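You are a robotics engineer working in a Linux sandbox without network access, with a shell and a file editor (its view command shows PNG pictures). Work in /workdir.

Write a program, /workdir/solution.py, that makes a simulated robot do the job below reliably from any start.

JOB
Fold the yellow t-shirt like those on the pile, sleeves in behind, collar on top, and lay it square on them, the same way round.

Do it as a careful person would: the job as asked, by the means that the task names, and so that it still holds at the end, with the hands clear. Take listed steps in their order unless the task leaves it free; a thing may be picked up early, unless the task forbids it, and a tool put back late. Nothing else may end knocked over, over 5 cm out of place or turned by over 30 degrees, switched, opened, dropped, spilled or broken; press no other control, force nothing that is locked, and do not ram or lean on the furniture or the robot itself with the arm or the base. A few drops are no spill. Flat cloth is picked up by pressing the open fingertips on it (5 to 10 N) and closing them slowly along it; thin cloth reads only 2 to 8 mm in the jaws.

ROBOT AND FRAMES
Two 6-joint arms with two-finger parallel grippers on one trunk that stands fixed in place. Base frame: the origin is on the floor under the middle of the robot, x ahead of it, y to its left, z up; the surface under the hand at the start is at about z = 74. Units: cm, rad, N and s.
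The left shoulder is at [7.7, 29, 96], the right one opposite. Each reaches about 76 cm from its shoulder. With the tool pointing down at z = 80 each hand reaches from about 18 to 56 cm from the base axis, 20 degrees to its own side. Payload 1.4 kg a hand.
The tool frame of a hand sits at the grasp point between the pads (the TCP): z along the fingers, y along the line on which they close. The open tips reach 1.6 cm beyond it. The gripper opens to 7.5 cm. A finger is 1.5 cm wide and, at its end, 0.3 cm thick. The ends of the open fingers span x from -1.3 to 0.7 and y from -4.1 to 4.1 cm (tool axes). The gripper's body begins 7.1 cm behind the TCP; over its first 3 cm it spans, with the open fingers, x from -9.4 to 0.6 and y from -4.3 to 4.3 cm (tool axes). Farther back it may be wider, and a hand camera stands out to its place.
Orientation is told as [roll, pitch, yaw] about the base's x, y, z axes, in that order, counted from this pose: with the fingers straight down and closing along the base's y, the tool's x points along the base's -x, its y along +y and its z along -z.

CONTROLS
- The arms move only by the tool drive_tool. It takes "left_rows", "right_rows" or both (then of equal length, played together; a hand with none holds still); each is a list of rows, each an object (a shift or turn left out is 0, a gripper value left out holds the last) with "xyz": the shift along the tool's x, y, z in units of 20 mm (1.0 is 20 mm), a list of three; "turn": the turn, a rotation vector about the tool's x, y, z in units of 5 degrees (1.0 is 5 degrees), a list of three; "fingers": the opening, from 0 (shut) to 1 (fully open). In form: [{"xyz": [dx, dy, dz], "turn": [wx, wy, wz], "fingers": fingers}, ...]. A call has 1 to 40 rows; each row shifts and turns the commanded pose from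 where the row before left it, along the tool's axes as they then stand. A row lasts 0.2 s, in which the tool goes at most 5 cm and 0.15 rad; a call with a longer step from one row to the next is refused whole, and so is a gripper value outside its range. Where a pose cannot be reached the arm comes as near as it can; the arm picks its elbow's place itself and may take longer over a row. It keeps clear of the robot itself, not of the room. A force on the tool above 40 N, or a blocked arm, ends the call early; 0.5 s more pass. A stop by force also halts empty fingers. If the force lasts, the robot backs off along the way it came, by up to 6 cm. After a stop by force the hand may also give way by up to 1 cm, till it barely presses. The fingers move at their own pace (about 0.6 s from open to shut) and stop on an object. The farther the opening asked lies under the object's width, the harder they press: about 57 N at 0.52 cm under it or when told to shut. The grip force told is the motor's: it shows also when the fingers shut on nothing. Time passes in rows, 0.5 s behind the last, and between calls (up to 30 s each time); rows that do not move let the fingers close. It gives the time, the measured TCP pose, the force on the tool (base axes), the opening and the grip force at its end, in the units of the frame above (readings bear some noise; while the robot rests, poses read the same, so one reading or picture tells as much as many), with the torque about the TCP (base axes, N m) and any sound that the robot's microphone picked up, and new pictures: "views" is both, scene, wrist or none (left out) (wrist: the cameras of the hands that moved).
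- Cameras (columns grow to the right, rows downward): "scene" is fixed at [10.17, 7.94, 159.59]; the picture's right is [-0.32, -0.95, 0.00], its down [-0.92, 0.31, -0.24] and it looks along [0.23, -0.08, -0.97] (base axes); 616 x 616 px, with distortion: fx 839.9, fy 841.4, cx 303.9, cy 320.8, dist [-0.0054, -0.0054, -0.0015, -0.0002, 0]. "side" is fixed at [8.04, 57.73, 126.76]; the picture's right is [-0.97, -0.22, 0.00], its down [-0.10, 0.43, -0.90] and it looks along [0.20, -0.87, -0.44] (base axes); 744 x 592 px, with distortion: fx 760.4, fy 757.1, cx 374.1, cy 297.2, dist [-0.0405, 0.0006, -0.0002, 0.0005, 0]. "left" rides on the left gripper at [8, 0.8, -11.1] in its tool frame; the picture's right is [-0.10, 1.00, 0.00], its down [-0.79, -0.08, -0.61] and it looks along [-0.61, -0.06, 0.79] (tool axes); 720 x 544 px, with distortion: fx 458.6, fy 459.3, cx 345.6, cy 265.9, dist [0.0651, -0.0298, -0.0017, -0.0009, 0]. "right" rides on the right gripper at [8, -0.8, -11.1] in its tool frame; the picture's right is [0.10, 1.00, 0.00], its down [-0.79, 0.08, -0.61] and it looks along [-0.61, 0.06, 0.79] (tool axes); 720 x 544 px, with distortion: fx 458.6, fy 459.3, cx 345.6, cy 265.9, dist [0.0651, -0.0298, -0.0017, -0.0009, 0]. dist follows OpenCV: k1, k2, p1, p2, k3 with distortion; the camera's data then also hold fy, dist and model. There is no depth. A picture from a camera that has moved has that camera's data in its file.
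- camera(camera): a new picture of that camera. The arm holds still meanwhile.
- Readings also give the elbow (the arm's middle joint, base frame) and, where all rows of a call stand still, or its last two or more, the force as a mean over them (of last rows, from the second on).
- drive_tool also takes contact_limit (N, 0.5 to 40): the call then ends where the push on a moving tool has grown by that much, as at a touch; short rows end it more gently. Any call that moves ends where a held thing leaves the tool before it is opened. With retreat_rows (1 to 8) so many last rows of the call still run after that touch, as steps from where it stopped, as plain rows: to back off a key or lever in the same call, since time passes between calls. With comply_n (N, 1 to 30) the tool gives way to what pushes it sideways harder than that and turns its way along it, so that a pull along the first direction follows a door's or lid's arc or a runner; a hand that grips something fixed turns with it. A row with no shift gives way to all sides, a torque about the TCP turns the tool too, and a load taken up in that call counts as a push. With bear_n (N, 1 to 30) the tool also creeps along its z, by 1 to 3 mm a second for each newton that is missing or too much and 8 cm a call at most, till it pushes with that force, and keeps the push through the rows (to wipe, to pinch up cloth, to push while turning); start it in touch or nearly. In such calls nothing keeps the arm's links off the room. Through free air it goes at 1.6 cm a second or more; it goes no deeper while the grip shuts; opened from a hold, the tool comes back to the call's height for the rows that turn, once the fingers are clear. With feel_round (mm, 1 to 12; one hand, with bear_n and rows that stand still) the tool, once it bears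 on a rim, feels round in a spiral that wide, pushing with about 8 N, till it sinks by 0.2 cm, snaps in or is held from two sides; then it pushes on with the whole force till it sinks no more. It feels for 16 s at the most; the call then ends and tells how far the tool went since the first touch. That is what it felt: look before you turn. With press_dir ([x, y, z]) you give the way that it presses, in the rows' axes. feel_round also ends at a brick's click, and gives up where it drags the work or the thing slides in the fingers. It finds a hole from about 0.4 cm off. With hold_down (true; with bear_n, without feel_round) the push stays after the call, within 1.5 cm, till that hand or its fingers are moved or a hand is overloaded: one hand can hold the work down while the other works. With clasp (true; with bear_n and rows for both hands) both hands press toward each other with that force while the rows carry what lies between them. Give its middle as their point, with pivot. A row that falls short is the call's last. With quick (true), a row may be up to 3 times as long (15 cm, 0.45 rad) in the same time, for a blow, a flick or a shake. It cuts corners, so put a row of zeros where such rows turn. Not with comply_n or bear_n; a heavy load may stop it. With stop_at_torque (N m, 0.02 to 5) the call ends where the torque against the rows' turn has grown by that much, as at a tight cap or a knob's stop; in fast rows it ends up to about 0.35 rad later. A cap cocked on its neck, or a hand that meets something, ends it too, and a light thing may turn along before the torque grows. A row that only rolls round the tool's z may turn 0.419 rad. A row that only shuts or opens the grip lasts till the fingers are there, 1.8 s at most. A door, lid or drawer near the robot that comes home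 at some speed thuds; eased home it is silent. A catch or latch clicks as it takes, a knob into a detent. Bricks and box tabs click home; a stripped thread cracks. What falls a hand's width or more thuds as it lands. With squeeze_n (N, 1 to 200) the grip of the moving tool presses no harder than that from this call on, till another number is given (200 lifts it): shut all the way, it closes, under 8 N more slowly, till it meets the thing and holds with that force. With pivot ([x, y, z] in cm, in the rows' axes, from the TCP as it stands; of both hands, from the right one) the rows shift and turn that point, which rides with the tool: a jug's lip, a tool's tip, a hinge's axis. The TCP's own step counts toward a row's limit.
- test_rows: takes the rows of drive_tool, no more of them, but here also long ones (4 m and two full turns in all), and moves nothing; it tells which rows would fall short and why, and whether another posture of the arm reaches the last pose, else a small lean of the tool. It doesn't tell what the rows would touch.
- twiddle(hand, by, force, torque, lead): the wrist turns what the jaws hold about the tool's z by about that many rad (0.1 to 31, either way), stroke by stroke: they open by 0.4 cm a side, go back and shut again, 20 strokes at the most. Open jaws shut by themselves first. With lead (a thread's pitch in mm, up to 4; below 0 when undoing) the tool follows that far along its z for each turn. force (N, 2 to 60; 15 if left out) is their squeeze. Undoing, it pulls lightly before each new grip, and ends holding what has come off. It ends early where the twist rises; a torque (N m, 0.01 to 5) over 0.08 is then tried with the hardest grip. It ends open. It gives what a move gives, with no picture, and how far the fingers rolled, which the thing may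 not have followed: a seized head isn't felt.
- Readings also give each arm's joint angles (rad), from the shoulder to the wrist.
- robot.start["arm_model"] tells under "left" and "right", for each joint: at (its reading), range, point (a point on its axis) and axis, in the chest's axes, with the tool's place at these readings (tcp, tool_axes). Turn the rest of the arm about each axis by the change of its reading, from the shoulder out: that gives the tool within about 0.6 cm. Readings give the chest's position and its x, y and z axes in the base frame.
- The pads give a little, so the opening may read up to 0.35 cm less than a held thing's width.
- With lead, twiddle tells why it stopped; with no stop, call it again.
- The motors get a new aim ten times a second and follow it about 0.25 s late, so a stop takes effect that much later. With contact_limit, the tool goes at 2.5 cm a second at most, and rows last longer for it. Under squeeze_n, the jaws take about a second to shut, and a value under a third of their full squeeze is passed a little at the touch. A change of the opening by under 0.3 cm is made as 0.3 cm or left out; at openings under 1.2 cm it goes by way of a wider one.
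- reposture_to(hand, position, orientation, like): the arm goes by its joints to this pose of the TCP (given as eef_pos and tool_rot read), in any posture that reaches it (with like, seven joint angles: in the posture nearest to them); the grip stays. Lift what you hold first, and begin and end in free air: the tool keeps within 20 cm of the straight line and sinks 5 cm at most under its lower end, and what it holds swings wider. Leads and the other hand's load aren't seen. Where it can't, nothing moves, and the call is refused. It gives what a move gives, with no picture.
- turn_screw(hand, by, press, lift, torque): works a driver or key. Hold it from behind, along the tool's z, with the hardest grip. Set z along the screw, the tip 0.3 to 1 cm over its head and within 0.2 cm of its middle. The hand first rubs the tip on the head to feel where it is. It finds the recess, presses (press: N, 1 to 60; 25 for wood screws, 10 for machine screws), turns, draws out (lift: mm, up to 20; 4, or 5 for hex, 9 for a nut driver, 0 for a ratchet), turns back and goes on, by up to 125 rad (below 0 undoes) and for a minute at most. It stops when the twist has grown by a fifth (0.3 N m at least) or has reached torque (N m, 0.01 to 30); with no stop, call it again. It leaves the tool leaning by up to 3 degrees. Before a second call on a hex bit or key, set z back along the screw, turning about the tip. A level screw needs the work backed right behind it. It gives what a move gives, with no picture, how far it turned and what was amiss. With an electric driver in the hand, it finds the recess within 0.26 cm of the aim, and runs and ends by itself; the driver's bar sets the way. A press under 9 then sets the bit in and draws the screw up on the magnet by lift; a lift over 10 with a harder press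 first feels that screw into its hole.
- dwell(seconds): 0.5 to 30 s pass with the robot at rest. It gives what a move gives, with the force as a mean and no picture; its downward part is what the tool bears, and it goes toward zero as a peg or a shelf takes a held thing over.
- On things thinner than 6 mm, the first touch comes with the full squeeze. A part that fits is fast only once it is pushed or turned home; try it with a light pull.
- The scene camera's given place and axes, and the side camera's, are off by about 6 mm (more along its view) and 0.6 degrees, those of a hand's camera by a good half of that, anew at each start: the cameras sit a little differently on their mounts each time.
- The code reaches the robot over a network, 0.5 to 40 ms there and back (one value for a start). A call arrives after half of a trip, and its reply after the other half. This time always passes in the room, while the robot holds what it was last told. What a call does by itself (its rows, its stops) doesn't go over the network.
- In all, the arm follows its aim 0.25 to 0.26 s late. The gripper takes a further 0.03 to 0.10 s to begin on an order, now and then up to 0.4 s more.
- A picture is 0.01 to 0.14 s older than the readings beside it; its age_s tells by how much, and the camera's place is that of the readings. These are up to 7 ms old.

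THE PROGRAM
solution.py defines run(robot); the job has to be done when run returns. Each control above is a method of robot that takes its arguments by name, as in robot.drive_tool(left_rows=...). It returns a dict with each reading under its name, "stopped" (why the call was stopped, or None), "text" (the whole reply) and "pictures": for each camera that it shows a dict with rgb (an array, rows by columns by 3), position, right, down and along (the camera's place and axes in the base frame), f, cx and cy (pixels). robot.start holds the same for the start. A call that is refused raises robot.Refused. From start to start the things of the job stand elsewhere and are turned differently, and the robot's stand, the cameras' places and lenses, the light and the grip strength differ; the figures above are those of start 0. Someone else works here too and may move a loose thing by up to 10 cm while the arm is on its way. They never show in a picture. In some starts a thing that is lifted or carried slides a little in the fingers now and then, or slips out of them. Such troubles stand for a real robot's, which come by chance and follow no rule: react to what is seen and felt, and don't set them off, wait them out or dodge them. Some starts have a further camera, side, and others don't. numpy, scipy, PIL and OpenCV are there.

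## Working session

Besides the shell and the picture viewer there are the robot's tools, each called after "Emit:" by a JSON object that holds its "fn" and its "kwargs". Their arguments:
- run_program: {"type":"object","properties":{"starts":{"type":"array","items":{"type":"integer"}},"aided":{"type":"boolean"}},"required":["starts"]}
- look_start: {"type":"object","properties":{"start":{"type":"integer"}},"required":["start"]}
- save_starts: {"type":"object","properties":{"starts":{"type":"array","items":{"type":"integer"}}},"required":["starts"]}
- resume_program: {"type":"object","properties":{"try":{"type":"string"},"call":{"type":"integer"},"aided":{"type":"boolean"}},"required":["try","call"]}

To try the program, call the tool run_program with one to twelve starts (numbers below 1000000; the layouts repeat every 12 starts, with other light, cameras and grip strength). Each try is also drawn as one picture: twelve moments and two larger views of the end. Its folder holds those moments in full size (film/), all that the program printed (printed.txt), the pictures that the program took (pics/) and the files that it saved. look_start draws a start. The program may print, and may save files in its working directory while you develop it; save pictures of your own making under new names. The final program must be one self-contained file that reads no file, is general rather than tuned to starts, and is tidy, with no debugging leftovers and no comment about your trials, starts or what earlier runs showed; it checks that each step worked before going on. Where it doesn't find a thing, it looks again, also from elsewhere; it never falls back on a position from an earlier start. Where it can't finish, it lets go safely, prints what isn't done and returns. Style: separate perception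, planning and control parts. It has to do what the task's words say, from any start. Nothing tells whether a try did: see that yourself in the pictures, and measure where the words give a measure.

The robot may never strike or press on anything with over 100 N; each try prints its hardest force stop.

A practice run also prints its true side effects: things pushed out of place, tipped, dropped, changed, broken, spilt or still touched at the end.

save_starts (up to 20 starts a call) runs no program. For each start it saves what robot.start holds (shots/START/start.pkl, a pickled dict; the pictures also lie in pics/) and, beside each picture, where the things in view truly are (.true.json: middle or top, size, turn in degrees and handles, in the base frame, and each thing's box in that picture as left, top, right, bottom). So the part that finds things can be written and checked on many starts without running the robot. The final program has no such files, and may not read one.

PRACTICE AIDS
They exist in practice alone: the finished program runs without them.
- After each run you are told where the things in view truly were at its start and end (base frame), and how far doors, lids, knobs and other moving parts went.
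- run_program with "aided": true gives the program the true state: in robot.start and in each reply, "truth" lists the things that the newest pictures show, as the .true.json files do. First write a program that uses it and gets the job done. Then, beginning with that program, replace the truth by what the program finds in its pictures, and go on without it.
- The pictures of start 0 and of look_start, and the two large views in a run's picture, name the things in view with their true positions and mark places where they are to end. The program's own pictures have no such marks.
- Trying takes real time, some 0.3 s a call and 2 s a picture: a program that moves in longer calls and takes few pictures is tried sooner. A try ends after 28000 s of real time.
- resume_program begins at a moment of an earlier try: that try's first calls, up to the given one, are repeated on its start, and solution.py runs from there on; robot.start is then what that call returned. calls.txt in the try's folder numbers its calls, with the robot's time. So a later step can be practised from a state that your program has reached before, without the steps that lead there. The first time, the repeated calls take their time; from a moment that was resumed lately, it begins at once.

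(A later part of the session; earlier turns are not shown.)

```bash
cd /workdir; cat src/e_tasks.py
```

```text
# ======================================================================================
# Planning: where to take the shirt
# ======================================================================================

STRIP_WIDTH = 16.2   # of the shirt with its sides folded in; it spreads a little as it is folded in half
NARROWEST_GAP = 9.6  # between two hands that pinch side by side
AWKWARD = 5.0        # pinches that cost more are not tried
CRAMPED = 22.0       # nor are lanes that cost more


def tip_pinch(top, toward):
    """A pinch of the cloth's farthest point that way."""
    tip = top.outline[(top.outline @ toward).argmax()]
    outward = unit(tip - top.points[length(top.points - tip) < 3.5].mean(0))
    return Pinch(tip - 3.2 * outward, outward, 4.2, 1.0, strictness=3.0)


def edge_at(top, point, outward):
    """Where a line through point leaves the cloth."""
    line = point + np.arange(-5, 5, 0.1)[:, None] * outward
    inside = top.grid.sample(top.depth, line) > 0
    return line[np.flatnonzero(inside)[-1]] if inside.any() else point


def corner_near(top, point, outward):
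    """The point of the outline near that one which stands out farthest."""
    away = length(top.outline - point)
    near = away < max(5.0, away.min() + 1)
    return top.outline[near][(top.outline[near] @ outward - 0.15 * away[near]).argmax()]


@dataclass
class Spot:
    """A place to pinch on an edge or at a corner, in the frame of the shirt; the pinch takes in so deep a bite."""
    point: tuple
    outward: tuple
    find: callable = edge_at
    bite: float = 2.2
    strictness: float = 3.0

    def on(self, side):
        return replace(self, point=np.multiply(self.point, (1, side)), outward=unit(self.outward) * (1, side))

    def pair(self):
        return self.on(1), self.on(-1)

    @property
    def held(self):
        return self.point - self.bite * self.outward

    def pinch(self, top, place, **options):
        """The pinch on the cloth as it is seen; place tells where points of the shirt lie on the table."""
        outward = unit(place(self.point - 0.5 * self.outward) - place(self.point - 1.5 * self.outward))
        edge = self.find(top, place(self.point), outward)
        return Pinch(edge - self.bite * outward, outward, self.bite + 1.3, strictness=self.strictness, **options)


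SHOULDER = Spot((14.6, 12.5), (0.87, 0.49), strictness=2.0)
HEM_CORNER = Spot(Shirt.HEM, (-1, 1), corner_near)
CUFF_CORNER = Spot(Shirt.CUFF, (0.16, 1), corner_near)
SLEEVE = Spot((6.0, 21.0), (0, 1), edge_at, 2.2, 6.0)
HEM_FLAP = Spot((-18.0, 13.0), (-0.5, 1), corner_near, 2.2, 6.0)
STRIP_SHOULDER = Spot((16.9, 7.2), (0.9, 0.44), edge_at, 3.0, 6.0)
PACKET_SIDE = Spot((-7.0, 9.0), (0, 1), edge_at, 3.6, 6.0)


@dataclass
class Grasp:
    """Pinches (hand: Pinch) that are made together."""
    pinches: dict
    cost: float = 0.0

    @property
    def gap(self):
        return length(self.pinches["left"].place - self.pinches["right"].place) if len(self.pinches) > 1 else 0.0

    @property
    def frame(self):
        """From between the hands, headed so that the left one is on the left."""
        places = [self.pinches[hand].place for hand in HANDS if hand in self.pinches]
        return Frame(np.mean(places, 0), wrap(heading(places[0] - places[-1]) - np.pi / 2))


def flip_twist(outward):
    """Cloth that lies behind the hands is turned over as it is laid ahead of them, so each pinch is mirrored.

    This is the turn that it takes, for a pinch that points that way from straight ahead."""
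    return -1.2 * math.sin(2 * outward) * (math.cos(outward) > 0)


def cheapest(options):
    return min(options, key=lambda option: option.cost, default=Grasp({}, np.inf))


@dataclass
class Hang:
    """A way to hang the shirt by two spots, the left hand's first. The spots are told with the shirt face up."""
    name: str
    spots: tuple
    then: list           # the pairs of spots that are taken next
    detour: float        # the more lays have to follow it, the greater
    slack: float = 0.0   # so much cloth is left bunched at the hands, to keep the far end within reach
    drag: float = 1.0    # so far the cloth is drawn over the table, which smooths it

    @property
    def width(self):
        return length(self.spots[0].held - self.spots[1].held)

    def laid(self, points):
        """Where points of the shirt come to lie along the lane."""
        left, right = (spot.held for spot in self.spots)
        frame = Frame((left + right) / 2, heading(left - right) - np.pi / 2)
        return frame.to_local(points) * (np.sign(frame.to_local((0, 0))[0]), 1) - (self.slack, 0)

    def lay(self):
        cover = np.maximum(self.laid(Shirt.EDGE[::4]), (-2 if self.slack else -np.inf, -np.inf))
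        depth = cover[:, 0].max()
        sequel = [[(*self.laid(spot.point - 0.5 * spot.outward), heading(self.laid(spot.point) - self.laid(spot.held)))
                   for spot in pair] for pair in self.then]
        path = np.array([(depth + self.drag, depth + 5), (depth + self.drag + 4, depth + 3), (3, 4), (0, 0)]) + (0, self.slack)
        path[-1] = 0, 1.2 + self.slack / 4
        return Lay(self.name, tuple(path), cover, [sequel], self.width + 7)


# Hung by the shoulders with its front toward the robot, the shirt is laid face down, ready for folding.
# The other hangs bring the shoulders to where they can be taken that way round. The last one leaves them
# beyond the right arm's reach, so a hang by the other side follows it.
SHOULDER_HANG = Hang("shoulders", SHOULDER.pair(),
                     [spot.pair() for spot in (SLEEVE, HEM_FLAP, STRIP_SHOULDER, PACKET_SIDE)], 0.0, drag=3.5)
SIDES = {side: (CUFF_CORNER.on(side), HEM_CORNER.on(side)) for side in (1, -1)}
OTHER_HANGS = [Hang("hem", HEM_CORNER.pair(), [SHOULDER.pair()], 3.5, slack=7.0),
               *(Hang("side", spots, [SHOULDER.pair()], 2.0) for spots in (SIDES[1][::-1], SIDES[-1][::-1], SIDES[-1])),
               Hang("side", SIDES[1], [SIDES[-1]], 6.0)]


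class Grasps:
    """Chooses pinches and the hands that make them."""

    def __init__(self, planner):
        self.planner = planner
        self.failed = []         # hand and place of the pinches that came to nothing, as the shirt lies now

    def rated(self, pinches, end_turn=None, hanging=True):
        """With end_turn, the pair of hands will turn to that heading while they hold."""
        grasp = Grasp(pinches)
        if end_turn is not None:
            turn = grasp.frame.turn
            grasp.pinches = {hand: replace(pinch, twist=wrap(end_turn - turn) + hanging * flip_twist(heading(pinch.outward) - turn))
                             for hand, pinch in pinches.items()}
        failed = any(hand in pinches and length(pinches[hand].place - place) < 3 for hand, place in self.failed)
        grasp.cost = self.planner.pinch_axes(grasp.pinches)[1] + AWKWARD * failed
        return grasp

    def either_hand(self, pinch):
        return cheapest([self.rated({hand: pinch}) for hand in HANDS])

    def either_way(self, pinches, end_turn=None):
        return cheapest([self.rated(dict(zip(HANDS, pinches[::order])), end_turn) for order in (1, -1)])

    def tip(self, top, away_from, hand_costs):
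        """One hand at a point of the bundle that lies far from that place."""
        pinches = [tip_pinch(top, toward) for toward in direction(np.radians(np.arange(0, 360, 30)))]
        pinches.sort(key=lambda pinch: -length(pinch.place - away_from))
        options = []
        for pinch in pinches:
            shortfall = length(pinches[0].place - away_from) - length(pinch.place - away_from)
            for hand in HANDS:
                options.append(self.rated({hand: pinch}))
                options[-1].cost += hand_costs[hand] + 0.5 * shortfall
            if cheapest(options).cost < 2.0 + min(hand_costs.values()):
                break
        return cheapest(options)

    def ends(self, top, axis):
        return self.either_way([tip_pinch(top, -axis), tip_pinch(top, axis)], 0.0)

    def strip_shoulders(self, top, strip):
        corner = np.maximum(strip.size / 2 - (1.8, 1.6), NARROWEST_GAP / 2 + 1.5)
        return self.either_way([spot.pinch(top, strip.to_table, height=0.6, scoop=0.08)
                                for spot in replace(STRIP_SHOULDER, point=corner).pair()])

    def packet_sides(self, top, packet, hem, end_turn):
        """Both sides of the packet, a little behind the collar. Where the upper half overhangs, the bite is deeper."""
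        spots = replace(PACKET_SIDE, point=packet.size / 2 - (5.5, 0)).pair()
        edges = np.array([edge_at(top, packet.to_table(spot.point), spot.outward[1] * left_of(packet.axis)) for spot in spots])
        overhang = hem.to_local(edges)[:, 1] * (1, -1) - hem.width / 2
        bites = PACKET_SIDE.bite + np.clip(overhang, 0, 2)
        bites -= max(0.0, bites.sum() + NARROWEST_GAP - length(edges[0] - edges[1])) / 2
        log("  overhang", overhang, "bites", bites)  # DEV
        return self.rated({hand: replace(spot, bite=bite).pinch(top, packet.to_table, height=1.0, scoop=0.25)
                           for hand, spot, bite in zip(HANDS, spots, bites)}, end_turn, hanging=False)

    def apex(self, top, axis):
        """The corner that hung lowest between two hands, and the nearer end of the edge that they held."""
        apex = tip_pinch(top, axis)
        options = [self.either_way([apex, tip_pinch(top, side * left_of(axis) - 0.4 * axis)], 0.0) for side in (1, -1)]
        return min(options, key=lambda grasp: grasp.cost + 0.4 * abs(grasp.gap - 24))

    def for_hang(self, top, hang, known):
        """The grasp for that hang, if its spots lie open and within reach; known is a layout or a yoke."""
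        spots = [spot.on(known.face) for spot in hang.spots] if known else []
        if not spots or not all(known.exposed(spot.point) for spot in spots):
            return None
        grasp = self.rated({hand: spot.pinch(top, known.place) for hand, spot in zip(HANDS, spots)}, 0.0)
        log("  option", hang.name, round(grasp.cost, 1), round(np.degrees(grasp.frame.turn)), round(grasp.gap / hang.width, 2))  # DEV
        return grasp if grasp.cost < AWKWARD and abs(grasp.frame.turn) < 2.1 and 0.72 < grasp.gap / hang.width < 1.25 else None


# ======================================================================================
# Planning: where to lay the shirt
# ======================================================================================

@dataclass
class Lay:
    """A way to lay hanging cloth down along a lane, drawing it toward the lane's origin."""
    name: str
    path: tuple          # of the hands: so far ahead, so high
    cover: np.ndarray    # points round where the cloth comes to lie
    sequels: list        # what may follow, each as pairs of pinches (so far ahead, so far left, closing along that heading)
    widest: float = 0.0  # so far the hands may draw apart
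    turns: tuple = tuple(range(-30, 31, 5))

    def shortened(self, part):
        return replace(self, path=tuple(np.multiply(point, part) for point in self.path[:-2]) + self.path[-2:])


def rectangle(near, far, half_width):
    return resample(np.array([(near, half_width), (far, half_width), (far, -half_width), (near, -half_width)]), 28)


BY_ONE_TIP = Lay("tip", ((44, 46), (3, 4), (0, 1.5)), rectangle(-3, 42, 10),
                 [[((-1, 0, 0), (39, 0, 0))], [((39, 0, 0), (-1, 0, 0))]], turns=tuple(range(-90, 91, 10)))
BY_BOTH_ENDS = Lay("ends", ((30, 36), (34, 29), (3, 4), (0, 1.2)), rectangle(-3, 28, 26),
                   [[((24, 12, 0.6), (24, -12, -0.6)), ((-2, 22, -1.2), (-2, -22, 1.2))]], 50.0)
BY_APEX = Lay("apex", ((38, 43), (42, 40), (3, 4), (0, 1.2)), rectangle(-3, 38, 20),
              [[((31, 12, 0.6), (31, -12, -0.6))]], 50.0)


class Sites:
    """Finds places where the shirt lies on bare table and the hands reach what they take next."""

    RADII = np.arange(12.0, 92.0, 2.0)
    CLOSINGS = np.radians(np.arange(0, 180, 15))
    HEIGHTS = np.arange(1.0, 54.0, 4.0)

    def __init__(self, planner):
        self.planner, self.room = planner, planner.room
        arm = planner.arms["left"]
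        places = arm.base[:2] + self.RADII[:, None] * [1, 0]

        def least(tips, axes, cost, reserve=3.3):
            return (cost + 5 * planner.strain("left", *arm.solve(tips[..., None, :], axes), reserve)).min(-1)

        self.pinch_costs = np.array([least(above(places, 0.5), *planner.pinch_postures("left", Pinch(places[0], outward, 0)))
                                     for outward in direction(self.CLOSINGS)])
        leans = np.radians(np.arange(-30, 95, 5))
        axes = tool_axes(0 * leans, leans[:, None] * [1, 0])
        self.carry_costs = np.array([least(above(places, height), axes, 0.15 * leans ** 2, 4.5 if height < 6 else 2.3)
                                     for height in self.HEIGHTS])

    def reach_cost(self, hand, places, height=0.5, closing=None):
        """The cost of having a hand there, or of a pinch there that closes along that heading."""
        arm = self.planner.arms[hand]
        if closing is None:
            table, row = self.carry_costs, np.full(places.shape[:-1], np.abs(self.HEIGHTS - height).argmin())
        else:
            table, row = self.pinch_costs, np.round((closing - arm.bearing(places)) / self.CLOSINGS[1]) % len(self.CLOSINGS)
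        column = np.interp(arm.distance(places), self.RADII, np.arange(len(self.RADII)))
        return (ndimage.map_coordinates(table, [row, column], order=1) + 2 * np.maximum(NEAREST + 1 - places[..., 0], 0)
                + 0.7 * np.maximum(26 - self.planner.arms[OTHER[hand]].distance(places), 0)
                + 1.5 * np.maximum(4.5 - self.room.off_walls(places), 0))

    def crowding_cost(self, places):
        """Grows as one hand comes near the line along which the other arm reaches out."""
        aside = np.inf
        for hand in HANDS:
            ray, line = direction(self.planner.arms[hand].bearing(places[hand])), places[OTHER[hand]] - places[hand]
            across, beyond = -SIDE[hand] * (line * left_of(ray)).sum(-1), (line * ray).sum(-1)
            aside = np.minimum(aside, across + np.maximum(beyond, 0) / 2)
        return np.interp(aside, (-20, 2, 8, 18, 24), (20, 6, 1.8, 0.4, 0))

    def pair_cost(self, lanes, pair):
        """The cost of the left and the right hand's pinches in each lane."""
        places = {hand: lanes.to_table([pinch])[:, 0] for hand, pinch in zip(HANDS, pair)}
        return self.crowding_cost(places) + sum(self.reach_cost(hand, places[hand], closing=lanes.turn[:, 0] + pinch[2])
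                                                for hand, pinch in zip(HANDS, pair))

    def cover_cost(self, lanes, cover):
        points = lanes.to_table(np.vstack([cover, (cover[::4] + cover.mean(0)) / 2]))
        return (0.07 * np.maximum(2.0 - self.room.clearance(points), 0) ** 2
                + 0.5 * np.maximum(3.0 - self.room.off_pile(above(points, 0)), 0) ** 2).sum(-1)

    def lane(self, lay, hands, gap):
        """The best lane for that lay, and its cost."""
        origins = Grid((24, -30), (52, 50), 1.5).points().reshape(-1, 1, 2)
        lanes = Frame(np.tile(origins, (len(lay.turns), 1, 1)), np.repeat(np.radians(lay.turns), len(origins))[:, None])
        sequel = np.min([sum(self.pair_cost(lanes, pair) for pair in pairs) for pairs in lay.sequels], 0)
        cost = self.cover_cost(lanes, lay.cover) + 0.3 * lanes.turn[:, 0] ** 2 + np.minimum(sequel, 6.4 + sequel / 5)
        for ahead, height in lay.path[:-2] + lay.path[-1:]:
            places = {hand: lanes.to_table([(ahead, SIDE[hand] * gap / 2)])[:, 0] for hand in hands}
            cost += sum(self.reach_cost(hand, places[hand], height) for hand in hands)
            if len(hands) > 1:
                cost += 0.5 * self.crowding_cost(places)
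        best = cost.argmin()
        self.parts = self.cover_cost(lanes, lay.cover)[best], sequel[best]  # DEV
        return Frame(lanes.origin[best, 0], lanes.turn[best, 0]), cost[best]


# ======================================================================================
# Planning: the folds
# ======================================================================================

@dataclass
class Flap:
    """A part of the shirt's side that one hand folds in, so that the fold lies line from the shirt's middle."""
    spot: Spot
    line: float

    @property
    def side(self):
        return np.sign(self.spot.point[1])

    def pinch(self, top, body):
        """The hand turns while it holds: the pinch goes over into its mirror image."""
        pinch = self.spot.pinch(top, body.to_table)
        return replace(pinch, twist=2 * wrap(body.turn + self.side * np.pi / 2 - heading(pinch.outward)))

    def stations(self, body, pinch):
        """The way of the hand: where its tips go, and how far it has turned there."""
        ahead, aside = body.to_local(pinch.place)
        return [(above(body.to_table((along, self.side * across)), height), turned * pinch.twist)
                for along, across, height, turned in self.arch(ahead, abs(aside))]


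class SleeveFlap(Flap):
    DRIFT = 1.8          # so far the hand goes toward the collar, which makes the side below the sleeve follow

    def arch(self, ahead, aside):
        bunched = np.clip(0.8 + 0.4 * (Shirt.CUFF[1] - abs(self.spot.point[1])), 0.8, 2.4)
        across = max(2 * (aside - self.line) - 1.0 + bunched, 3.0)
        peak = 2.6 + 0.3 * across
        return [(ahead + self.DRIFT * part, aside - across * part, height, part)
                for part, height in ((0.17, 0.55 * peak), (0.5, peak), (0.87, 0.65 * peak + 0.3), (1, 2.1))]


class HemFlap(Flap):
    ALONG = -16.9        # where the pinched corner belongs
    OVERSHOOT = 3.0      # a narrow flap turns over only if it is first taken so much too far

    def arch(self, ahead, aside):
        cloth = math.hypot(ahead - self.ALONG, aside)
        end = min(2 * (self.line + 0.9) - cloth, cloth - 2.0)
        return [(ahead + 0.3 * (self.ALONG - ahead), aside - 1, 3.3, 0.1), (self.ALONG, (cloth + end) / 2 - 1.2, 5.5, 0.5),
                (self.ALONG, end - self.OVERSHOOT, 5.0, 1), (self.ALONG, end - 0.8 * self.OVERSHOOT, 3.5, 1),
                (self.ALONG, end, 2.1, 1)]


def flap_due(top, body):
    """The flap to fold next: first the sleeves, then a corner of the hem that has not followed them.

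    The second side makes up for the width that the first one has left."""
    outline = body.to_local(top.outline)

    def outermost(side, near, far):
        part = outline[(near < outline[:, 0]) & (outline[:, 0] < far)]
        if not len(part):
            raise Trouble("the shirt has shifted")
        return part[side * part[:, 1] > (side * part[:, 1]).max() - 0.4].mean(0)

    def line(side, near, far):
        other = abs(outermost(-side, near, far)[1])
        return STRIP_WIDTH / 2 + (np.clip(0.8 * (STRIP_WIDTH / 2 - other), -1.0, 0.8) if other < 11.5 else 0.0)

    for side in (1, -1):
        cuff = outermost(side, 1, 15)
        if abs(cuff[1]) > 12.5:
            return SleeveFlap(replace(SLEEVE.on(side), point=cuff), line(side, -2, 10))
    hem = {side: abs(outermost(side, -20, -7)[1]) for side in (1, -1)}
    side = max(hem, key=hem.get)
    if hem[side] < 12.6 and sum(hem.values()) < STRIP_WIDTH + 3.0:
        return None
    spot, lower = HEM_FLAP.on(side), outline[outline[:, 0] < -7]
    return HemFlap(replace(spot, point=lower[(lower @ spot.outward).argmax()]), line(side, -20, -7))


# Paths of two hands along a lane: so far ahead, so high, and a third figure for the hands' attitude.

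HEM_DRAW = 6.7       # about so far the hem follows as the shoulders are lifted
OVERHANG = 2.0       # so far the collar is taken beyond the hem
SHOULDER_LIFT = (0, 4, 0.0), (-1, 9, 0.1), (-2.5, 13, 0.2)


def halving_path(end):
    """Takes the lifted shoulders over, to end so far ahead; the third figure is how far they have turned over."""
    return (end - 19, 14, 0.4), (end - 12, 14.5, 0.5), (end - 6, 11.5, 0.7), (end - 2, 6.5, 0.9), (end, 2.8, 1.0)


def raising_path(height):
    """Peels a packet off the table; the third figure pitches the fingers along with it."""
    return (0, 6, 0.2), (-2, 11, 0.5), (-5, height, 0.8)


def lowering_path(drop, base):
    """Sets a packet's fold, which hangs so far under the hands, on its base; then lays the packet forward, taut."""
    arc = [(drop * math.cos(angle) - back, base + 0.5 + (drop - 1) * math.sin(angle), pitch)
           for angle, back, pitch in ((np.pi / 2, 1.5, 0.8), (1.2, 1.5, 0.7), (0.85, 1.2, 0.5))]
    return [*arc, (0.88 * drop - 0.7, base + 7, 0.3), (drop, base + 2.5, 0.0)]
```

```bash
cd /workdir; cat src/d_motion.py src/f_control.py
```

```text
# ======================================================================================
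# Planning: arm motions
# ======================================================================================

@dataclass
class Goal:
    """Where the fingertips are to go. The tool's axes are given, or left to the planner."""
    tip: np.ndarray
    axes: np.ndarray = None
    yaw: float = None        # yaw and lean are wished for, where axes is not given
    lean: np.ndarray = None
    fingers: float = None


@dataclass
class Pinch:
    """A hold on the cloth's edge: one finger stands on the cloth at place, the other sweeps the edge toward it."""
    place: np.ndarray
    outward: np.ndarray
    opening: float = 3.8
    height: float = 0.3
    strictness: float = 10.0     # the cost of closing askew to outward
    twist: float = 0.0           # how far the wrist will have to turn while it holds
    floor: float = 0.0           # the height of what the cloth lies on
    scoop: float = 0.0           # the outer finger is lowered by this tilt, to reach the table beside a stack

    @property
    def middle(self):
        return self.place + self.outward * self.opening / 2


class MotionPlanner:
    """Chooses the tool's orientation along given fingertip paths, clear of joint stops, robot and room."""

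    PLINTH = np.array([16.6, 44.0, 88.0])     # front, side and top of the beam that bears the arms
    NODE_SPACING = 6.0
    ROW_TURN = 0.135
    POSTURES = np.radians(np.array([(yaw, out, across) for yaw in range(-105, 106, 15)
                                    for out in range(-36, 101, 8) for across in (-28, -14, 0, 14, 28)], float))

    PINCHES = np.radians(np.array([(side + skew, lean) for side in (-90, 90) for skew in range(-60, 61, 10)
                                   for lean in range(-60, 61, 6)], float))
    CAMERA = np.array([8.0, 0.0, -12.7])      # from the fingertips, in tool axes
    SIGHT = np.array([-0.37, 0.0, 0.93])      # through the middle of the picture's free half

    def __init__(self, arms, room):
        self.arms, self.room = arms, room
        steps = (self.POSTURES[:, None] - self.POSTURES[None]).astype(np.float32)
        self.change = (steps ** 2).sum(-1)
        self.caution = 0.0       # cm added to the margins, where the robot refuses a path

    def strain(self, hand, joints, spare, reserve):
        """How far (about cm) an arm comes too near its joints' stops and its full reach."""
        gaps = 20 * (self.arms[hand].joint_room(joints) - 0.07), spare - reserve
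        return sum(np.maximum(self.caution - gap, 0) for gap in gaps)

    def violation(self, hand, tip, axes, reserve=1.6):
        """How far (about cm) poses go beyond what is safe; 0 where they are fine.

        The robot judges its own limits by the joints as read; the room meets the arm where it truly is."""
        arm, radius = self.arms[hand], ArmModel.RADII[ArmModel.HAND]
        joints, spare = arm.solve(tip - arm.offset, axes)
        spare = np.minimum(spare, arm.spare_at(joints[..., 2] - arm.errors[2]))
        balls = arm.balls(joints - arm.errors)[..., ArmModel.HAND, :]
        body = arm.balls(joints)[..., ArmModel.BODY, :] + arm.offset
        beyond = np.abs(balls) - self.PLINTH
        beyond[..., 0] = balls[..., 0] - self.PLINTH[0]
        plinth = box_distance(beyond) - radius
        column, other_column = (np.hypot(self.arms[each].distance(balls), np.maximum(balls[..., 2] - 108, 0)) - radius
                                for each in (hand, OTHER[hand]))
        pole = length(balls[..., :2]) - radius
        ground = body[..., 2] - ArmModel.RADII[ArmModel.BODY] - self.room.height(body)
        walls = np.minimum((self.room.off_walls(body) - ArmModel.RADII[ArmModel.BODY]).min(-1), self.room.off_walls(tip) - 2.0)
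        gaps = plinth.min(-1) - 2.0, column.min(-1) - 10.0, other_column.min(-1) - 8.0, pole.min(-1) - 8.0
        return (self.strain(hand, joints - arm.errors, spare, reserve) + np.maximum(2.0 - ground.min(-1), 0)
                + sum(np.maximum(self.caution - gap, 0) for gap in gaps)
                + 2 * np.maximum(1.0 - walls, 0) + 3 * np.maximum(1.0 - self.room.off_pile(tip), 0))

    def crowding(self, balls, other_balls):
        """Like violation, for the gap between the arms, for every pair of poses; a wide gap is liked best."""
        radii, gap = ArmModel.RADII + 1.3 * (ArmModel.BALLS[:, 0] < 6), np.inf
        for mine, others in zip(balls, other_balls):
            gaps = cdist(mine.reshape(-1, 3), others.reshape(-1, 3)).reshape(mine.shape[:-1] + (-1, len(radii)))
            gap = np.minimum(gap, (gaps - radii - radii[:, None, None]).min((-1, -3)) - self.caution)
        return np.maximum(3.5 - gap, 0) + 0.004 * np.clip(9.5 - gap, 0, 6) ** 2

    def balls(self, hand, tip, axes):
        """The arm's balls: first where they truly are, then where the robot takes them to be."""
        arm = self.arms[hand]
        joints = arm.solve(tip - arm.offset, axes)[0]
        return np.array([arm.balls(joints) + arm.offset, arm.balls(joints - arm.errors)])

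    def posture_of(self, hand, tip, axes):
        bearing = self.arms[hand].bearing(tip)
        yaw, lean = yaw_and_lean(axes)
        return np.array([wrap(yaw - bearing), lean @ direction(bearing), lean @ left_of(direction(bearing))])

    def axes_of(self, hand, tip, postures):
        bearing = self.arms[hand].bearing(tip)
        out = direction(bearing)
        return tool_axes(bearing + postures[..., 0], postures[..., 1:2] * out + postures[..., 2:3] * left_of(out))

    def viewpoint(self, hand, target, distance, posture, other_pose):
        """A safe pose, near that posture, from which the hand's camera sees target beside the fingers."""
        axes = self.axes_of(hand, target, self.POSTURES)
        stretch = np.array([0.8, 1.0, 1.25, 1.55])[:, None]
        tips = target - axes @ self.CAMERA - distance * stretch[..., None] * (axes @ self.SIGHT)
        axes = np.broadcast_to(axes, tips.shape + (3,))
        cost = ((self.POSTURES - posture) ** 2 @ [0.4, 1, 1] + 2 * (stretch - 1) ** 2
                + 5 * np.maximum(TABLE_Z + TRAVEL - tips[..., 2], 0)
                + 5 * self.violation(hand, tips, axes)
                + 5 * self.crowding(self.balls(hand, tips, axes), self.balls(OTHER[hand], *other_pose))[..., 0])
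        best = np.unravel_index(cost.argmin(), cost.shape)
        return Goal(tips[best], axes[best], fingers=1.0)

    def pinch_postures(self, hand, pinch):
        """Axes with both fingertips level, and how awkward each is."""
        turn, lean = self.PINCHES.T
        yaw = turn + heading(pinch.outward)
        roll = wrap(yaw - self.arms[hand].bearing(pinch.middle))
        cost = (0.04 * roll ** 2 + 0.04 * (roll + pinch.twist) ** 2 + 4 * np.maximum(np.abs(roll + pinch.twist) - 1.8, 0) ** 2
                + lean ** 2 + pinch.strictness * np.cos(turn) ** 2)
        tilt = rotation(np.c_[direction(yaw), 0 * yaw] * pinch.scoop * np.sign(turn)[:, None])
        return tilt @ tool_axes(yaw, lean[:, None] * direction(yaw)), cost

    def pinch_options(self, hand, pinch):
        """The best axes for a pinch, their cost and their balls."""
        tip = above(pinch.middle, pinch.height)
        axes, cost = self.pinch_postures(hand, pinch)
        balls = self.balls(hand, tip, axes)
        fingers = self.room.off_pile(balls[0, :, ArmModel.FINGERS]) - ArmModel.RADII[ArmModel.FINGERS]
        cost += 5 * (self.violation(hand, tip, axes, reserve=2.8) + np.maximum(1.0 - fingers.min(-1), 0))
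        order = cost.argsort()[:80]
        return axes[order], cost[order], balls[:, order]

    def pinch_axes(self, pinches):
        """Tool axes for pinches (hand: Pinch) that are made together, and the cost of that choice."""
        options = {hand: self.pinch_options(hand, pinch) for hand, pinch in pinches.items()}
        if len(options) == 1:
            (hand, (axes, cost, _)), = options.items()
            return {hand: axes[0]}, cost[0]
        (left, left_cost, left_balls), (right, right_cost, right_balls) = (options[hand] for hand in HANDS)
        cost = left_cost[:, None] + right_cost + 5 * self.crowding(left_balls, right_balls)
        i, j = np.unravel_index(cost.argmin(), cost.shape)
        return {"left": left[i], "right": right[j]}, cost[i, j]

    def orient(self, hand, nodes, other_balls):
        """Axes for each node, by dynamic programming over a grid of postures."""
        options, back, total = [], [], np.zeros(1)
        for i, node in enumerate(nodes):
            if node.axes is None:
                postures = self.POSTURES
                axes = self.axes_of(hand, node.tip, postures)
                cost = postures ** 2 @ [0.05, 0.25, 0.5]
                if node.yaw is not None:
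                    cost += 0.8 * wrap(postures[:, 0] + self.arms[hand].bearing(node.tip) - node.yaw) ** 2
                if node.lean is not None:
                    cost += 2.0 * ((axes[:, :2, 2] - unit(node.lean) * math.sin(length(node.lean))) ** 2).sum(-1)
                alone = self.violation(hand, node.tip, axes)
                cost += 5 * alone
                if other_balls is not None:
                    near = alone < alone.min() + 1.0
                    cost[near] += 5 * self.crowding(self.balls(hand, node.tip, axes[near]), other_balls[:, i])[:, 0]
                    cost[~near] += 50
            else:
                postures, axes, cost = self.posture_of(hand, node.tip, node.axes)[None], node.axes[None], 0.0
            if options:
                before = options[-1][0]
                change = self.change if len(before) == len(postures) > 1 else \
                    ((postures[:, None] - before[None]) ** 2).sum(-1)
                through = 4 * change + total.astype(np.float32)
                back.append(through.argmin(1))
                total = through.min(1) + cost
            options.append((postures, axes))
        picks = [int(total.argmin())]
        for step in reversed(back):
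            picks.append(step[picks[-1]])
        return np.array([axes[pick] for (_, axes), pick in zip(options, reversed(picks))])

    def worst(self, paths):
        """The worst violation along both arms' paths (hand: tips, axes), which run in step."""
        crowding = np.diagonal(self.crowding(*(self.balls(hand, *paths[hand]) for hand in HANDS)))
        violation = crowding + sum(self.violation(hand, *paths[hand]) for hand in HANDS)
        easing = violation <= np.minimum.accumulate(violation) + 0.05      # the way out of a tight spot
        return violation[~easing].max(initial=violation[-1])

    def plan(self, poses, goals, speed):
        """Tracks from poses (hand: tip, axes) through goals (hand: list of Goal), both hands in step.

        A track holds a tip, axes and fingers for each row. Returns the tracks and the worst violation."""
        nodes, ends = {hand: [Goal(*poses[hand])] for hand in goals}, []
        for leg in zip(*goals.values()):
            count = max(length(goal.tip - nodes[hand][-1].tip) for hand, goal in zip(goals, leg))
            count = max(1, math.ceil(count / (self.NODE_SPACING - self.caution)))
            for hand, goal in zip(goals, leg):
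                last = nodes[hand][-1]
                steady = last.axes is not None and goal.axes is not None and np.abs(last.axes - goal.axes).max() < 0.1
                nodes[hand] += [Goal(last.tip + (goal.tip - last.tip) * i / count, goal.axes if steady else None,
                                     goal.yaw, goal.lean) for i in range(1, count)] + [goal]
            ends.append(len(nodes[hand]) - 1)

        def still(count):
            return {hand: [np.repeat(part[None], count, 0) for part in poses[hand]] for hand in HANDS if hand not in goals}

        paths = still(ends[-1] + 1)
        for hand in list(goals) * len(goals):
            if hand not in paths or self.worst(paths) > 0.05:
                other = self.balls(OTHER[hand], *paths[OTHER[hand]]) if OTHER[hand] in paths else None
                paths[hand] = np.array([node.tip for node in nodes[hand]], float), self.orient(hand, nodes[hand], other)
        tracks = self.timed({hand: paths[hand] for hand in goals}, goals, ends, speed)
        rows = {hand: [np.array(part) for part in zip(poses[hand], *(row[:2] for row in track))]
                for hand, track in tracks.items()}
        return tracks, self.worst({**still(len(tracks[hand]) + 1), **rows})

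    def timed(self, paths, goals, ends, speed):
        """Cuts paths into rows of at most speed cm, with a row's end at each goal."""
        turns = {hand: rotation_vector(np.swapaxes(axes[:-1], 1, 2) @ axes[1:]) for hand, (_, axes) in paths.items()}
        spans = np.max([np.maximum(length(np.diff(tips, axis=0)) / speed, length(turns[hand]) / self.ROW_TURN)
                        for hand, (tips, _) in paths.items()], 0)
        clock = np.r_[0, np.cumsum(spans + 1e-6)]
        tracks = {hand: [] for hand in paths}
        for leg, (first, last) in enumerate(zip([0] + ends, ends)):
            moments = np.linspace(clock[first], clock[last], math.ceil(clock[last] - clock[first]) + 1)[1:]
            for place in np.interp(moments, clock, np.arange(len(clock))):
                node = min(int(place), last - 1)
                part = place - node
                for hand, (tips, axes) in paths.items():
                    tracks[hand].append((tips[node] * (1 - part) + tips[node + 1] * part,
                                         axes[node] @ rotation(turns[hand][node] * part), goals[hand][leg].fingers))
        return tracks


# ======================================================================================
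# Control: the arms
# ======================================================================================

class Arms:
    """Drives the two arms by fingertip poses and keeps track of what they were last told."""

    MAX_ROWS = 40

    def __init__(self, robot, planner, calibration):
        self.robot, self.planner, self.calibration = robot, planner, calibration
        self.reading = dict(robot.start)
        self.home = {hand: robot.start[hand + "_joint angles"] for hand in HANDS}
        self.sent = {hand: self.read_pose(hand) for hand in HANDS}      # in the robot's own figures
        self.told = {}                                                  # the same, corrected
        self.recalibrate()

    def recalibrate(self, hands=HANDS):
        self.told.update({hand: self.calibration.true_pose(hand, *self.sent[hand]) for hand in hands})

    def read_pose(self, hand):
        """Fingertip position and tool axes as read."""
        axes = Rotation.from_euler("xyz", self.reading[hand + "_tool_rot"]).as_matrix() @ FINGERS_DOWN
        return np.array(self.reading[hand + "_eef_pos"]) + fingertip(axes), axes

    def pose(self, hand):
        return self.calibration.true_pose(hand, *self.read_pose(hand))

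    def tip(self, hand):
        return self.pose(hand)[0]

    def opening(self, hand):
        return self.reading[hand + "_gripper_width"]

    def force(self, hand):
        return np.array(self.reading[hand + "_wrist_force"])

    def rows(self, hand, track):
        """Rows that follow a track, and the pose that they end in as the robot counts."""
        tip, axes = self.sent[hand]
        rows = []
        for *pose, fingers in track:
            next_tip, next_axes = self.calibration.read_pose(hand, *pose)
            next_tip = self.planner.arms[hand].drawn_in(next_tip, next_axes)
            shift = axes.T @ ((next_tip - fingertip(next_axes)) - (tip - fingertip(axes)))
            rows.append({"xyz": (shift / 2).round(4).tolist(),
                         "turn": (rotation_vector(axes.T @ next_axes) / math.radians(5)).round(4).tolist()})
            if fingers is not None:
                rows[-1]["fingers"] = float(fingers)
            tip, axes = next_tip, next_axes
        return rows, (tip, axes)

    def play(self, tracks, **options):
        """Plays tracks (hand: a tip, axes and fingers for each row)."""
        count = len(next(iter(tracks.values())))
        for first in range(0, count, self.MAX_ROWS):
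            rows = {hand: self.rows(hand, track[first:first + self.MAX_ROWS]) for hand, track in tracks.items()}
            reply = self.robot.drive_tool(**{hand + "_rows": rows[hand][0] for hand in rows}, **options)
            self.reading.update(reply)
            stopped = reply["stopped"] or self.shortfall(reply)
            for hand, (_, end) in rows.items():
                self.sent[hand] = self.read_pose(hand) if stopped else self.without_drift(hand, *end)
                if "bear_n" in options:
                    self.sent[hand][0][2] = self.read_pose(hand)[0][2]
            self.recalibrate(rows)
            trace(self, reply, rows)  # DEV
            if stopped:
                raise Trouble("a move ended early: " + stopped)

    @staticmethod
    def shortfall(reply):
        """What the robot says of poses that it missed by more than a little."""
        for text in (text for key, text in reply.items() if "out of reach" in key):
            misses = re.findall(r"short by ([\d.]+) cm and ([\d.]+) rad", text)
            if not misses or any(float(shift) > 0.6 or float(turn) > 0.08 for shift, turn in misses):
                return text
        return None

    def without_drift(self, hand, sent_tip, sent_axes):
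        """In free air the tool rests near its command; what lies beyond that is an error in our books."""
        if length(self.force(hand)) > 6.0:
            return sent_tip, sent_axes
        tip, axes = self.read_pose(hand)
        shift, turn = tip - sent_tip, rotation_vector(axes @ sent_axes.T)
        return (sent_tip + unit(shift) * max(0.0, length(shift) - 0.7),
                rotation(unit(turn) * max(0.0, length(turn) - 0.035)) @ sent_axes)

    def in_reach(self, tracks):
        count = len(next(iter(tracks.values())))
        picks = np.unique(np.linspace(count - 1, 0, self.MAX_ROWS).round().astype(int))
        rows = {hand + "_rows": self.rows(hand, [track[i] for i in picks])[0] for hand, track in tracks.items()}
        verdict = self.robot.test_rows(**rows)["text"]
        if "fall short" in verdict: log("  TEST", verdict[:200])  # DEV
        return "fall short" not in verdict

    def move(self, goals, speed=4.0):
        """Moves through goals (hand: Goal or list of them) at so many cm a row; widens the margins where need be."""
        goals = {hand: list(way) if isinstance(way, (list, tuple)) else [way] for hand, way in goals.items()}
        for caution in (0.0, 1.2, 2.5):
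            self.planner.caution = caution
            tracks, violation = self.planner.plan(self.told, goals, speed)
            self.planner.caution = 0.0
            if violation > 0.15: log("  violation", round(violation, 2))  # DEV
            if violation < 1.6 + caution and self.in_reach(tracks):
                return self.play(tracks)
        raise NoWay("no safe way for the arms")

    def move_freely(self, goals):
        """Moves empty hands: together, or where they would cross, one after the other."""
        with suppress(NoWay):
            return self.move(goals)
        for first in goals if len(goals) > 1 else ():
            tracks, violation = self.planner.plan(self.told, {first: goals[first]}, 4.0)
            then = {**self.told, first: tracks[first][-1][:2]}
            log("  IN TURN", first, round(violation, 2), round(self.planner.plan(then, {OTHER[first]: goals[OTHER[first]]}, 4.0)[1], 2))  # DEV
            if max(violation, self.planner.plan(then, {OTHER[first]: goals[OTHER[first]]}, 4.0)[1]) < 1.6:
                self.move({first: goals[first]})
                return self.move({OTHER[first]: goals[OTHER[first]]})
        raise NoWay("no safe way for the arms")

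    def shift(self, shifts, speed=2.0, fingers=None):
        """Moves hands straight by shifts (hand: vector) without turning them."""
        count = max(1, math.ceil(max(length(np.asarray(shift, float)) for shift in shifts.values()) / speed))
        self.play({hand: [(self.told[hand][0] + np.asarray(shift) * i / count, self.told[hand][1], fingers and fingers[hand])
                          for i in range(1, count + 1)] for hand, shift in shifts.items()})

    def settle(self, hands):
        self.shift({hand: np.zeros(3) for hand in hands})

    def go_home(self, hand):
        """Lets the robot find its own way back to the start's posture, from one that the planner cannot leave."""
        with suppress(Trouble):
            self.shift({hand: UP * max(0.0, TABLE_Z + TRAVEL + 5 - self.tip(hand)[2])})
        log("  GO HOME", hand)  # DEV
        self.reading.update(self.robot.reposture_to(hand=hand, position=[31.0, 30.0 * SIDE[hand], TABLE_Z + 24],
                                                    orientation=[0.0, 0.0, 0.0], like=list(self.home[hand])))
        self.sent[hand] = self.read_pose(hand)
        self.recalibrate([hand])

    def view(self, camera):
        reply = self.robot.camera(camera=camera)
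        self.reading["truth"] = reply.get("truth", [])  # DEV
        return self.calibration.apply(View(camera, reply["pictures"][camera],
                                           self.read_pose(camera) if camera in HANDS else None))
```

```bash
cd /workdir; cat src/c1_scene.py src/c3_pile.py; cat tools/brief.py tools/build.py | head -120
```

```text
# ======================================================================================
# Perception: the table and what lies on it
# ======================================================================================

class Room:
    """Where the table is bare, and how high the arms have to keep over each place."""

    GRID = Grid((-10, -90), (110, 90), 1.0)
    THINGS, WALL = 9.0, 70.0

    def __init__(self):
        self.seen = np.zeros((2,) + self.GRID.shape, bool)      # as bare table, as shirt
        self.pile = None
        self.margin = self.leeway = self.heights = None

    def add(self, view):
        classes = view.from_above(self.GRID, 0.0)[0]
        steep = unit(view.position - above(self.GRID.points(), 0.0))[..., 2] > 0.4
        self.seen |= [ndimage.binary_opening(classes == kind) & steep for kind in (TABLE, YELLOW)]

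    def update(self):
        points = self.GRID.points()
        free = largest_part(self.seen.any(0))
        table = self.GRID.hull(points[free & self.seen[0]])
        free = ndimage.binary_closing(free, iterations=2) & table
        home = length(np.abs(points) - [6, 30]) < 32
        things = self.GRID.grow(table, -2.0) & ~free
        self.leeway = self.GRID.depth(self.GRID.hull(points[table | home]))
        heights = np.where(self.leeway > 0, self.THINGS * things, self.WALL)
        if self.pile is not None:
            heights[self.GRID.fill(self.pile.corners(2.5))] = self.pile.height + 1.0
            free &= ~self.GRID.fill(self.pile.corners(1.0))
        self.heights = TABLE_Z + ndimage.maximum_filter(heights, 5)
        self.margin = self.GRID.depth(free)

    def height(self, points):
        return self.GRID.read(self.heights, points)

    def clearance(self, points):
        """How far inside the bare table points lie."""
        return self.GRID.read(self.margin, points)

    def off_walls(self, points):
        """How far points keep from where a wall may stand: anywhere beyond the table."""
        return self.GRID.read(self.leeway, points)

    def off_pile(self, points):
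        """The distance of points from the pile; negative within it."""
        if self.pile is None:
            return np.full(points.shape[:-1], np.inf)
        beside = np.abs(self.pile.to_local(points)) - self.pile.size / 2
        return box_distance(np.concatenate([beside, points[..., 2:] - TABLE_Z - self.pile.height - 1.0], -1))


class TopView:
    """A shirt as seen from straight above, pieced together from views."""

    def __init__(self, grid, height, colour=YELLOW):
        self.grid, self.height, self.colour = grid, height, colour
        self.classes = np.zeros(grid.shape, np.uint8)
        self.pattern = np.zeros(grid.shape, np.float32)
        self.colours = np.zeros(grid.shape + (3,), np.uint8)  # DEV

    def add(self, view):
        """Fills in what is not yet known."""
        classes, shade = view.from_above(self.grid, self.height)
        hidden = self.grid.grow(self.grid.grow(classes <= UNKNOWN, -0.45), 0.9)
        cloth = (classes == self.colour).astype(np.float32)
        cells = 0.8 / self.grid.step
        level = cv2.GaussianBlur(shade * cloth, (0, 0), cells) / (cv2.GaussianBlur(cloth, (0, 0), cells) + 1e-4)
        new = ~self.known & ~hidden
        self.classes[new] = classes[new]
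        self.pattern[new] = (np.tanh(8 * (shade - level)) * cloth)[new]
        self.colours[new] = cv2.remap(view.rgb, view.project(above(self.grid.points(), self.height)).astype(np.float32), None, cv2.INTER_LINEAR)[new]  # DEV
        return self

    @property
    def known(self):
        return self.classes != NOTHING

    def shirt_mask(self):
        """The shirt with its print."""
        cloth, blue = largest_part(ndimage.binary_opening(self.classes == self.colour, iterations=2)), self.classes == BLUE
        if cloth.any():
            printed = ndimage.binary_propagation(self.grid.grow(cloth, 0.3) & blue, mask=blue)
            cloth |= printed & self.grid.hull(self.grid.outline(cloth))
        return ndimage.binary_fill_holes(self.grid.grow(self.grid.grow(cloth, 0.3), -0.3) | cloth)

    def blind_spots(self):
        """Places where the shirt runs on out of sight, the widest gap first."""
        cloth = self.shirt_mask()
        labels, count = ndimage.label(self.grid.grow(cloth, 0.8) & ~cloth & ~self.known)
        parts = sorted((np.argwhere(labels == label + 1) for label in range(count)), key=len, reverse=True)
        return [self.grid.place(part[length(part - part.mean(0)).argmin()])
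                for part in parts if len(part) * self.grid.step ** 2 > 1.0]

    def finish(self):
        """Measures the shirt, once all views are in."""
        self.cloth = self.shirt_mask()
        if self.grid.area(self.cloth) < 60:
            raise Trouble("the shirt is not in sight")
        self.area, self.depth = self.grid.area(self.cloth), self.grid.depth(self.cloth)
        self.outline = self.grid.outline(self.cloth)
        self.edge = resample(self.outline, 130)
        self.points = self.grid.place(np.argwhere(self.cloth))
        self.centre = self.points.mean(0)
        printed = np.argwhere((self.depth > 0.4) & (self.classes == BLUE))
        self.print_at = self.grid.place(printed.mean(0)) if len(printed) * self.grid.step ** 2 > 3 else None
        return self

    def marks(self):
        """Layers by which views are matched: the cloth's edge and the pattern on it."""
        cloth, known = (self.classes == self.colour).astype(np.float32), self.known.astype(np.float32)
        cells = 0.8 / self.grid.step
        edge = cloth - cv2.GaussianBlur(cloth, (0, 0), cells) / (cv2.GaussianBlur(known, (0, 0), cells) + 1e-4)
        return np.dstack([edge * known, 0.3 * self.pattern])

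    def offset(self, view, centre, radius, reach):
        """The shift that lays the view on this one about centre, and how well they then agree (0 to 1)."""
        step = self.grid.step
        rim, half = int(reach / step), int(radius / step)
        first = np.round(self.grid.cells(centre)).astype(int) - half
        other = TopView(Grid(self.grid.place(first), self.grid.place(first + 2 * half), step), self.height, self.colour).add(view)
        pad = half + rim
        window = tuple(slice(low + pad - rim, low + pad + 2 * half + rim) for low in first)
        layers = np.pad(np.dstack([self.marks(), self.known]), ((pad, pad), (pad, pad), (0, 0)))[window]
        marks, known, other_marks = layers[..., :2], layers[..., 2], other.marks()

        def slide(wide, narrow):
            return cv2.matchTemplate(np.ascontiguousarray(wide, np.float32), narrow.astype(np.float32), cv2.TM_CCORR)

        energy = slide((marks ** 2).sum(-1), other.known) + slide(known, (other_marks ** 2).sum(-1))
        agreement = 2 * slide(marks, other_marks) / (energy + 0.3 / step ** 2)
        shifts = (np.moveaxis(np.indices(agreement.shape), 0, -1) - rim) * step
        best = np.unravel_index((agreement - 0.1 * (length(shifts) / reach) ** 2).argmax(), agreement.shape)
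        return shifts[best], float(agreement[best])


# ======================================================================================
# Perception: folded shirts
# ======================================================================================

ROUNDING = 1.0       # the shirts of the pile measure so much less than their size, as their edges are round


@dataclass
class Packet(Frame):
    """The rectangle round a folded shirt, headed from its middle to its collar; height is that of its outline."""
    size: np.ndarray
    height: float
    filled: float = 1.0      # the share of the rectangle that the cloth covers
    stray: float = 0.0       # how far cloth sticks out of it

    @classmethod
    def around(cls, top, turn):
        """The tightest rectangle round the cloth, headed about that way."""
        def box(angle):
            frame = Frame(top.centre, angle)
            edge = frame.to_local(top.edge)
            low, high = np.percentile(edge, [3, 97], axis=0)
            return cls(frame.to_table((low + high) / 2), angle, high - low, top.height,
                       top.area / np.prod(high - low), np.maximum(edge - high, low - edge).max())
        return max(map(box, turn + np.radians(np.arange(-45, 45))), key=lambda packet: packet.filled)

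    def corners(self, margin=0.0):
        return self.to_table((self.size / 2 + margin) * np.array([(1, 1), (1, -1), (-1, -1), (-1, 1)]))


@dataclass
class Hem(Frame):
    """The end of the strip that is left when the sides are folded in: its middle, headed outward, and its width."""
    width: float

    def seen_in(self, view):
        """Corrects this guess by those of the edges that the view shows against bare table."""
        grid = Grid.around(self.origin, 18, 0.15)
        classes = view.from_above(grid, 0.6)[0]

        def edge(frame, starts, toward, guess):
            steps = guess + np.arange(-6, 7, 0.15)
            lines = grid.read(classes, frame.to_table(np.array(starts)[:, None] + np.outer(steps, toward)))
            ends = (lines[:, :-5] == YELLOW) & (lines[:, 1:-4] != YELLOW) & (lines[:, 5:] == TABLE)
            found = [steps[1:-4][end][-1] for end in ends if end.any()]
            return np.median(found) if len(found) > 1 else guess

        end = edge(self, [(0, aside) for aside in range(-5, 6)], (1, 0), 0.0)
        left, right = (edge(self, [(end - back, 0) for back in range(3, 8)], (0, side), self.width / 2) for side in (1, -1))
        return Hem(self.to_table((end, (left - right) / 2)), self.turn, left + right)


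def find_patch(views, colour, height, allowed):
    """Roughly where most views show that colour, among the allowed cells of the room; None where they do not."""
    grid, votes = Room.GRID, 0
    for view in views:
        steep = unit(view.position - above(grid.points(), height))[..., 2] > 0.4
        votes = votes + (ndimage.binary_opening(view.from_above(grid, height)[0] == colour) & steep & allowed)
    patch = largest_part(votes > 0.25 * votes.max())
    return grid.place(np.argwhere(patch).mean(0)) if grid.area(patch) > 30 else None


def top_of_stack(views, colour, near):
    """The top view of a folded shirt at an unknown height: that at which views from several sides agree."""
    coarse = Grid.around(near, 22, 0.3)

    def discord(height):
        classes = np.array([view.from_above(coarse, height)[0] for view in views])
        cloth, bare = (classes == colour).any(0), ((classes != colour) & (classes > UNKNOWN)).any(0)
        return (cloth & bare).sum() / (cloth.sum() + 1)

    heights = np.arange(1.0, 14.0, 0.5)
    top = TopView(Grid.around(near, 24, 0.15), heights[np.argmin([discord(height) for height in heights])], colour)
    for view in views:
        top.add(view)
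    return top.finish()


def uncovered(top):
    """How far the pile's top shirt shows beside the shirt that lies on it."""
    return -top.depth[ndimage.binary_opening(top.classes == RED, iterations=3)].min(initial=0.0)


def collar_evidence(top, packet):
    """How much darker than the rest the seams make the place where that packet would have its collar."""
    local = packet.to_local(top.points)
    inner = top.grid.read(top.depth, top.points) > 1.0
    neck = length(local - [packet.size[0] / 2 - 1, 0]) < 5.5
    seams = np.minimum(top.grid.read(top.pattern, top.points), 0) ** 2
    return seams[inner & neck].mean() / (seams[inner & ~neck].mean() + 1e-6)


def pile_in(top):
    """The pile's top shirt, headed to its collar."""
    square = Packet.around(top, 0.0)
    return max((Packet.around(top, square.turn + quarter * np.pi / 2) for quarter in range(4)),
               key=lambda packet: collar_evidence(top, packet))
"""brief.py run [starts]: one line per start"""
import sys,glob,re
dirs=sorted(glob.glob(f'/workdir/runs/{sys.argv[1]}_start*'),key=lambda d:int(d.split('start')[-1]))
if len(sys.argv)>2: dirs=[d for d in dirs if d.split('start')[-1] in sys.argv[2:]]
for d in dirs:
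    o=d.split('/')[-1][4:].replace('start','')+': '; t=0
    for l in open(d+'/log.txt'):
        l=l.strip()
        if l.startswith('STEP'): t=l.split()[3]; c=l.split()[5]
        if l.startswith('LAY '):
            k={'one':'A','tip':'A','apex':'D','ends':'B','side':'C','hem':'H','shoulders':'S'}[l.split()[1]]
            o+=k
            if k=='S': o+=f'@{c}'
        if l.startswith('weak'): o+='~'
        if l.startswith('FLAT'): o+=f"[{re.search(r'misfit (.{4})',l)[1]}@{c}]"
        if l.startswith('FLAP'): o+='f'
        if l.startswith('HALVE'): o+=f' half@{c}'
        if l.startswith('PACKET'): o+=f' P@{c}'
        if l.startswith('FINAL'): o+=' '+re.sub(r'FINAL \S+','FIN',l)
        if l.startswith('TROUBLE'): o+=' !'+l[8:48]+'! '
        if l.startswith('GO HOME'): o+=' HOME '
        if l.startswith('SHORTER'): o+='<'
        if 'leant' in l: o+=' LEANT '
        if l.startswith('Traceback') or 'Error' in l: o+=' EXC '+l[:80]
        if l.startswith('END '): o+=f' |t{t} '+l[4:]
    print(re.sub(r'( ![^!]*! )(\1)+',r'\1...',o)[:int(__import__('os').environ.get('L',420))])
"""build.py dev [exp.py | python text] | lib | final"""
import sys,glob,re,os
src=''.join(open(f).read() for f in sorted(glob.glob('/workdir/src/*.py')))
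if sys.argv[1]=='final':
    src=''.join(l for l in src.splitlines(True) if not l.rstrip().endswith('# DEV'))
    open('/workdir/solution.py','w').write(src)
else:
    src="import sys; sys.path.insert(0,'/workdir/dev')\nfrom devtools import *\n"+src
    open('/workdir/dev/lib.py','w').write(src)
    src+='''
_run=run
def run(robot):
    import traceback
    try: _run(robot)
    except Exception: log(traceback.format_exc()[-900:]); print('EXC')
    log('END cpu',round(time.process_time()),'real',round(time.time()-T0))
'''
    for a in sys.argv[2:]: src+='\n'+(open(a).read() if os.path.exists(a) else a)+'\n'
    if sys.argv[1]=='dev': open('/workdir/solution.py','w').write(src)
```

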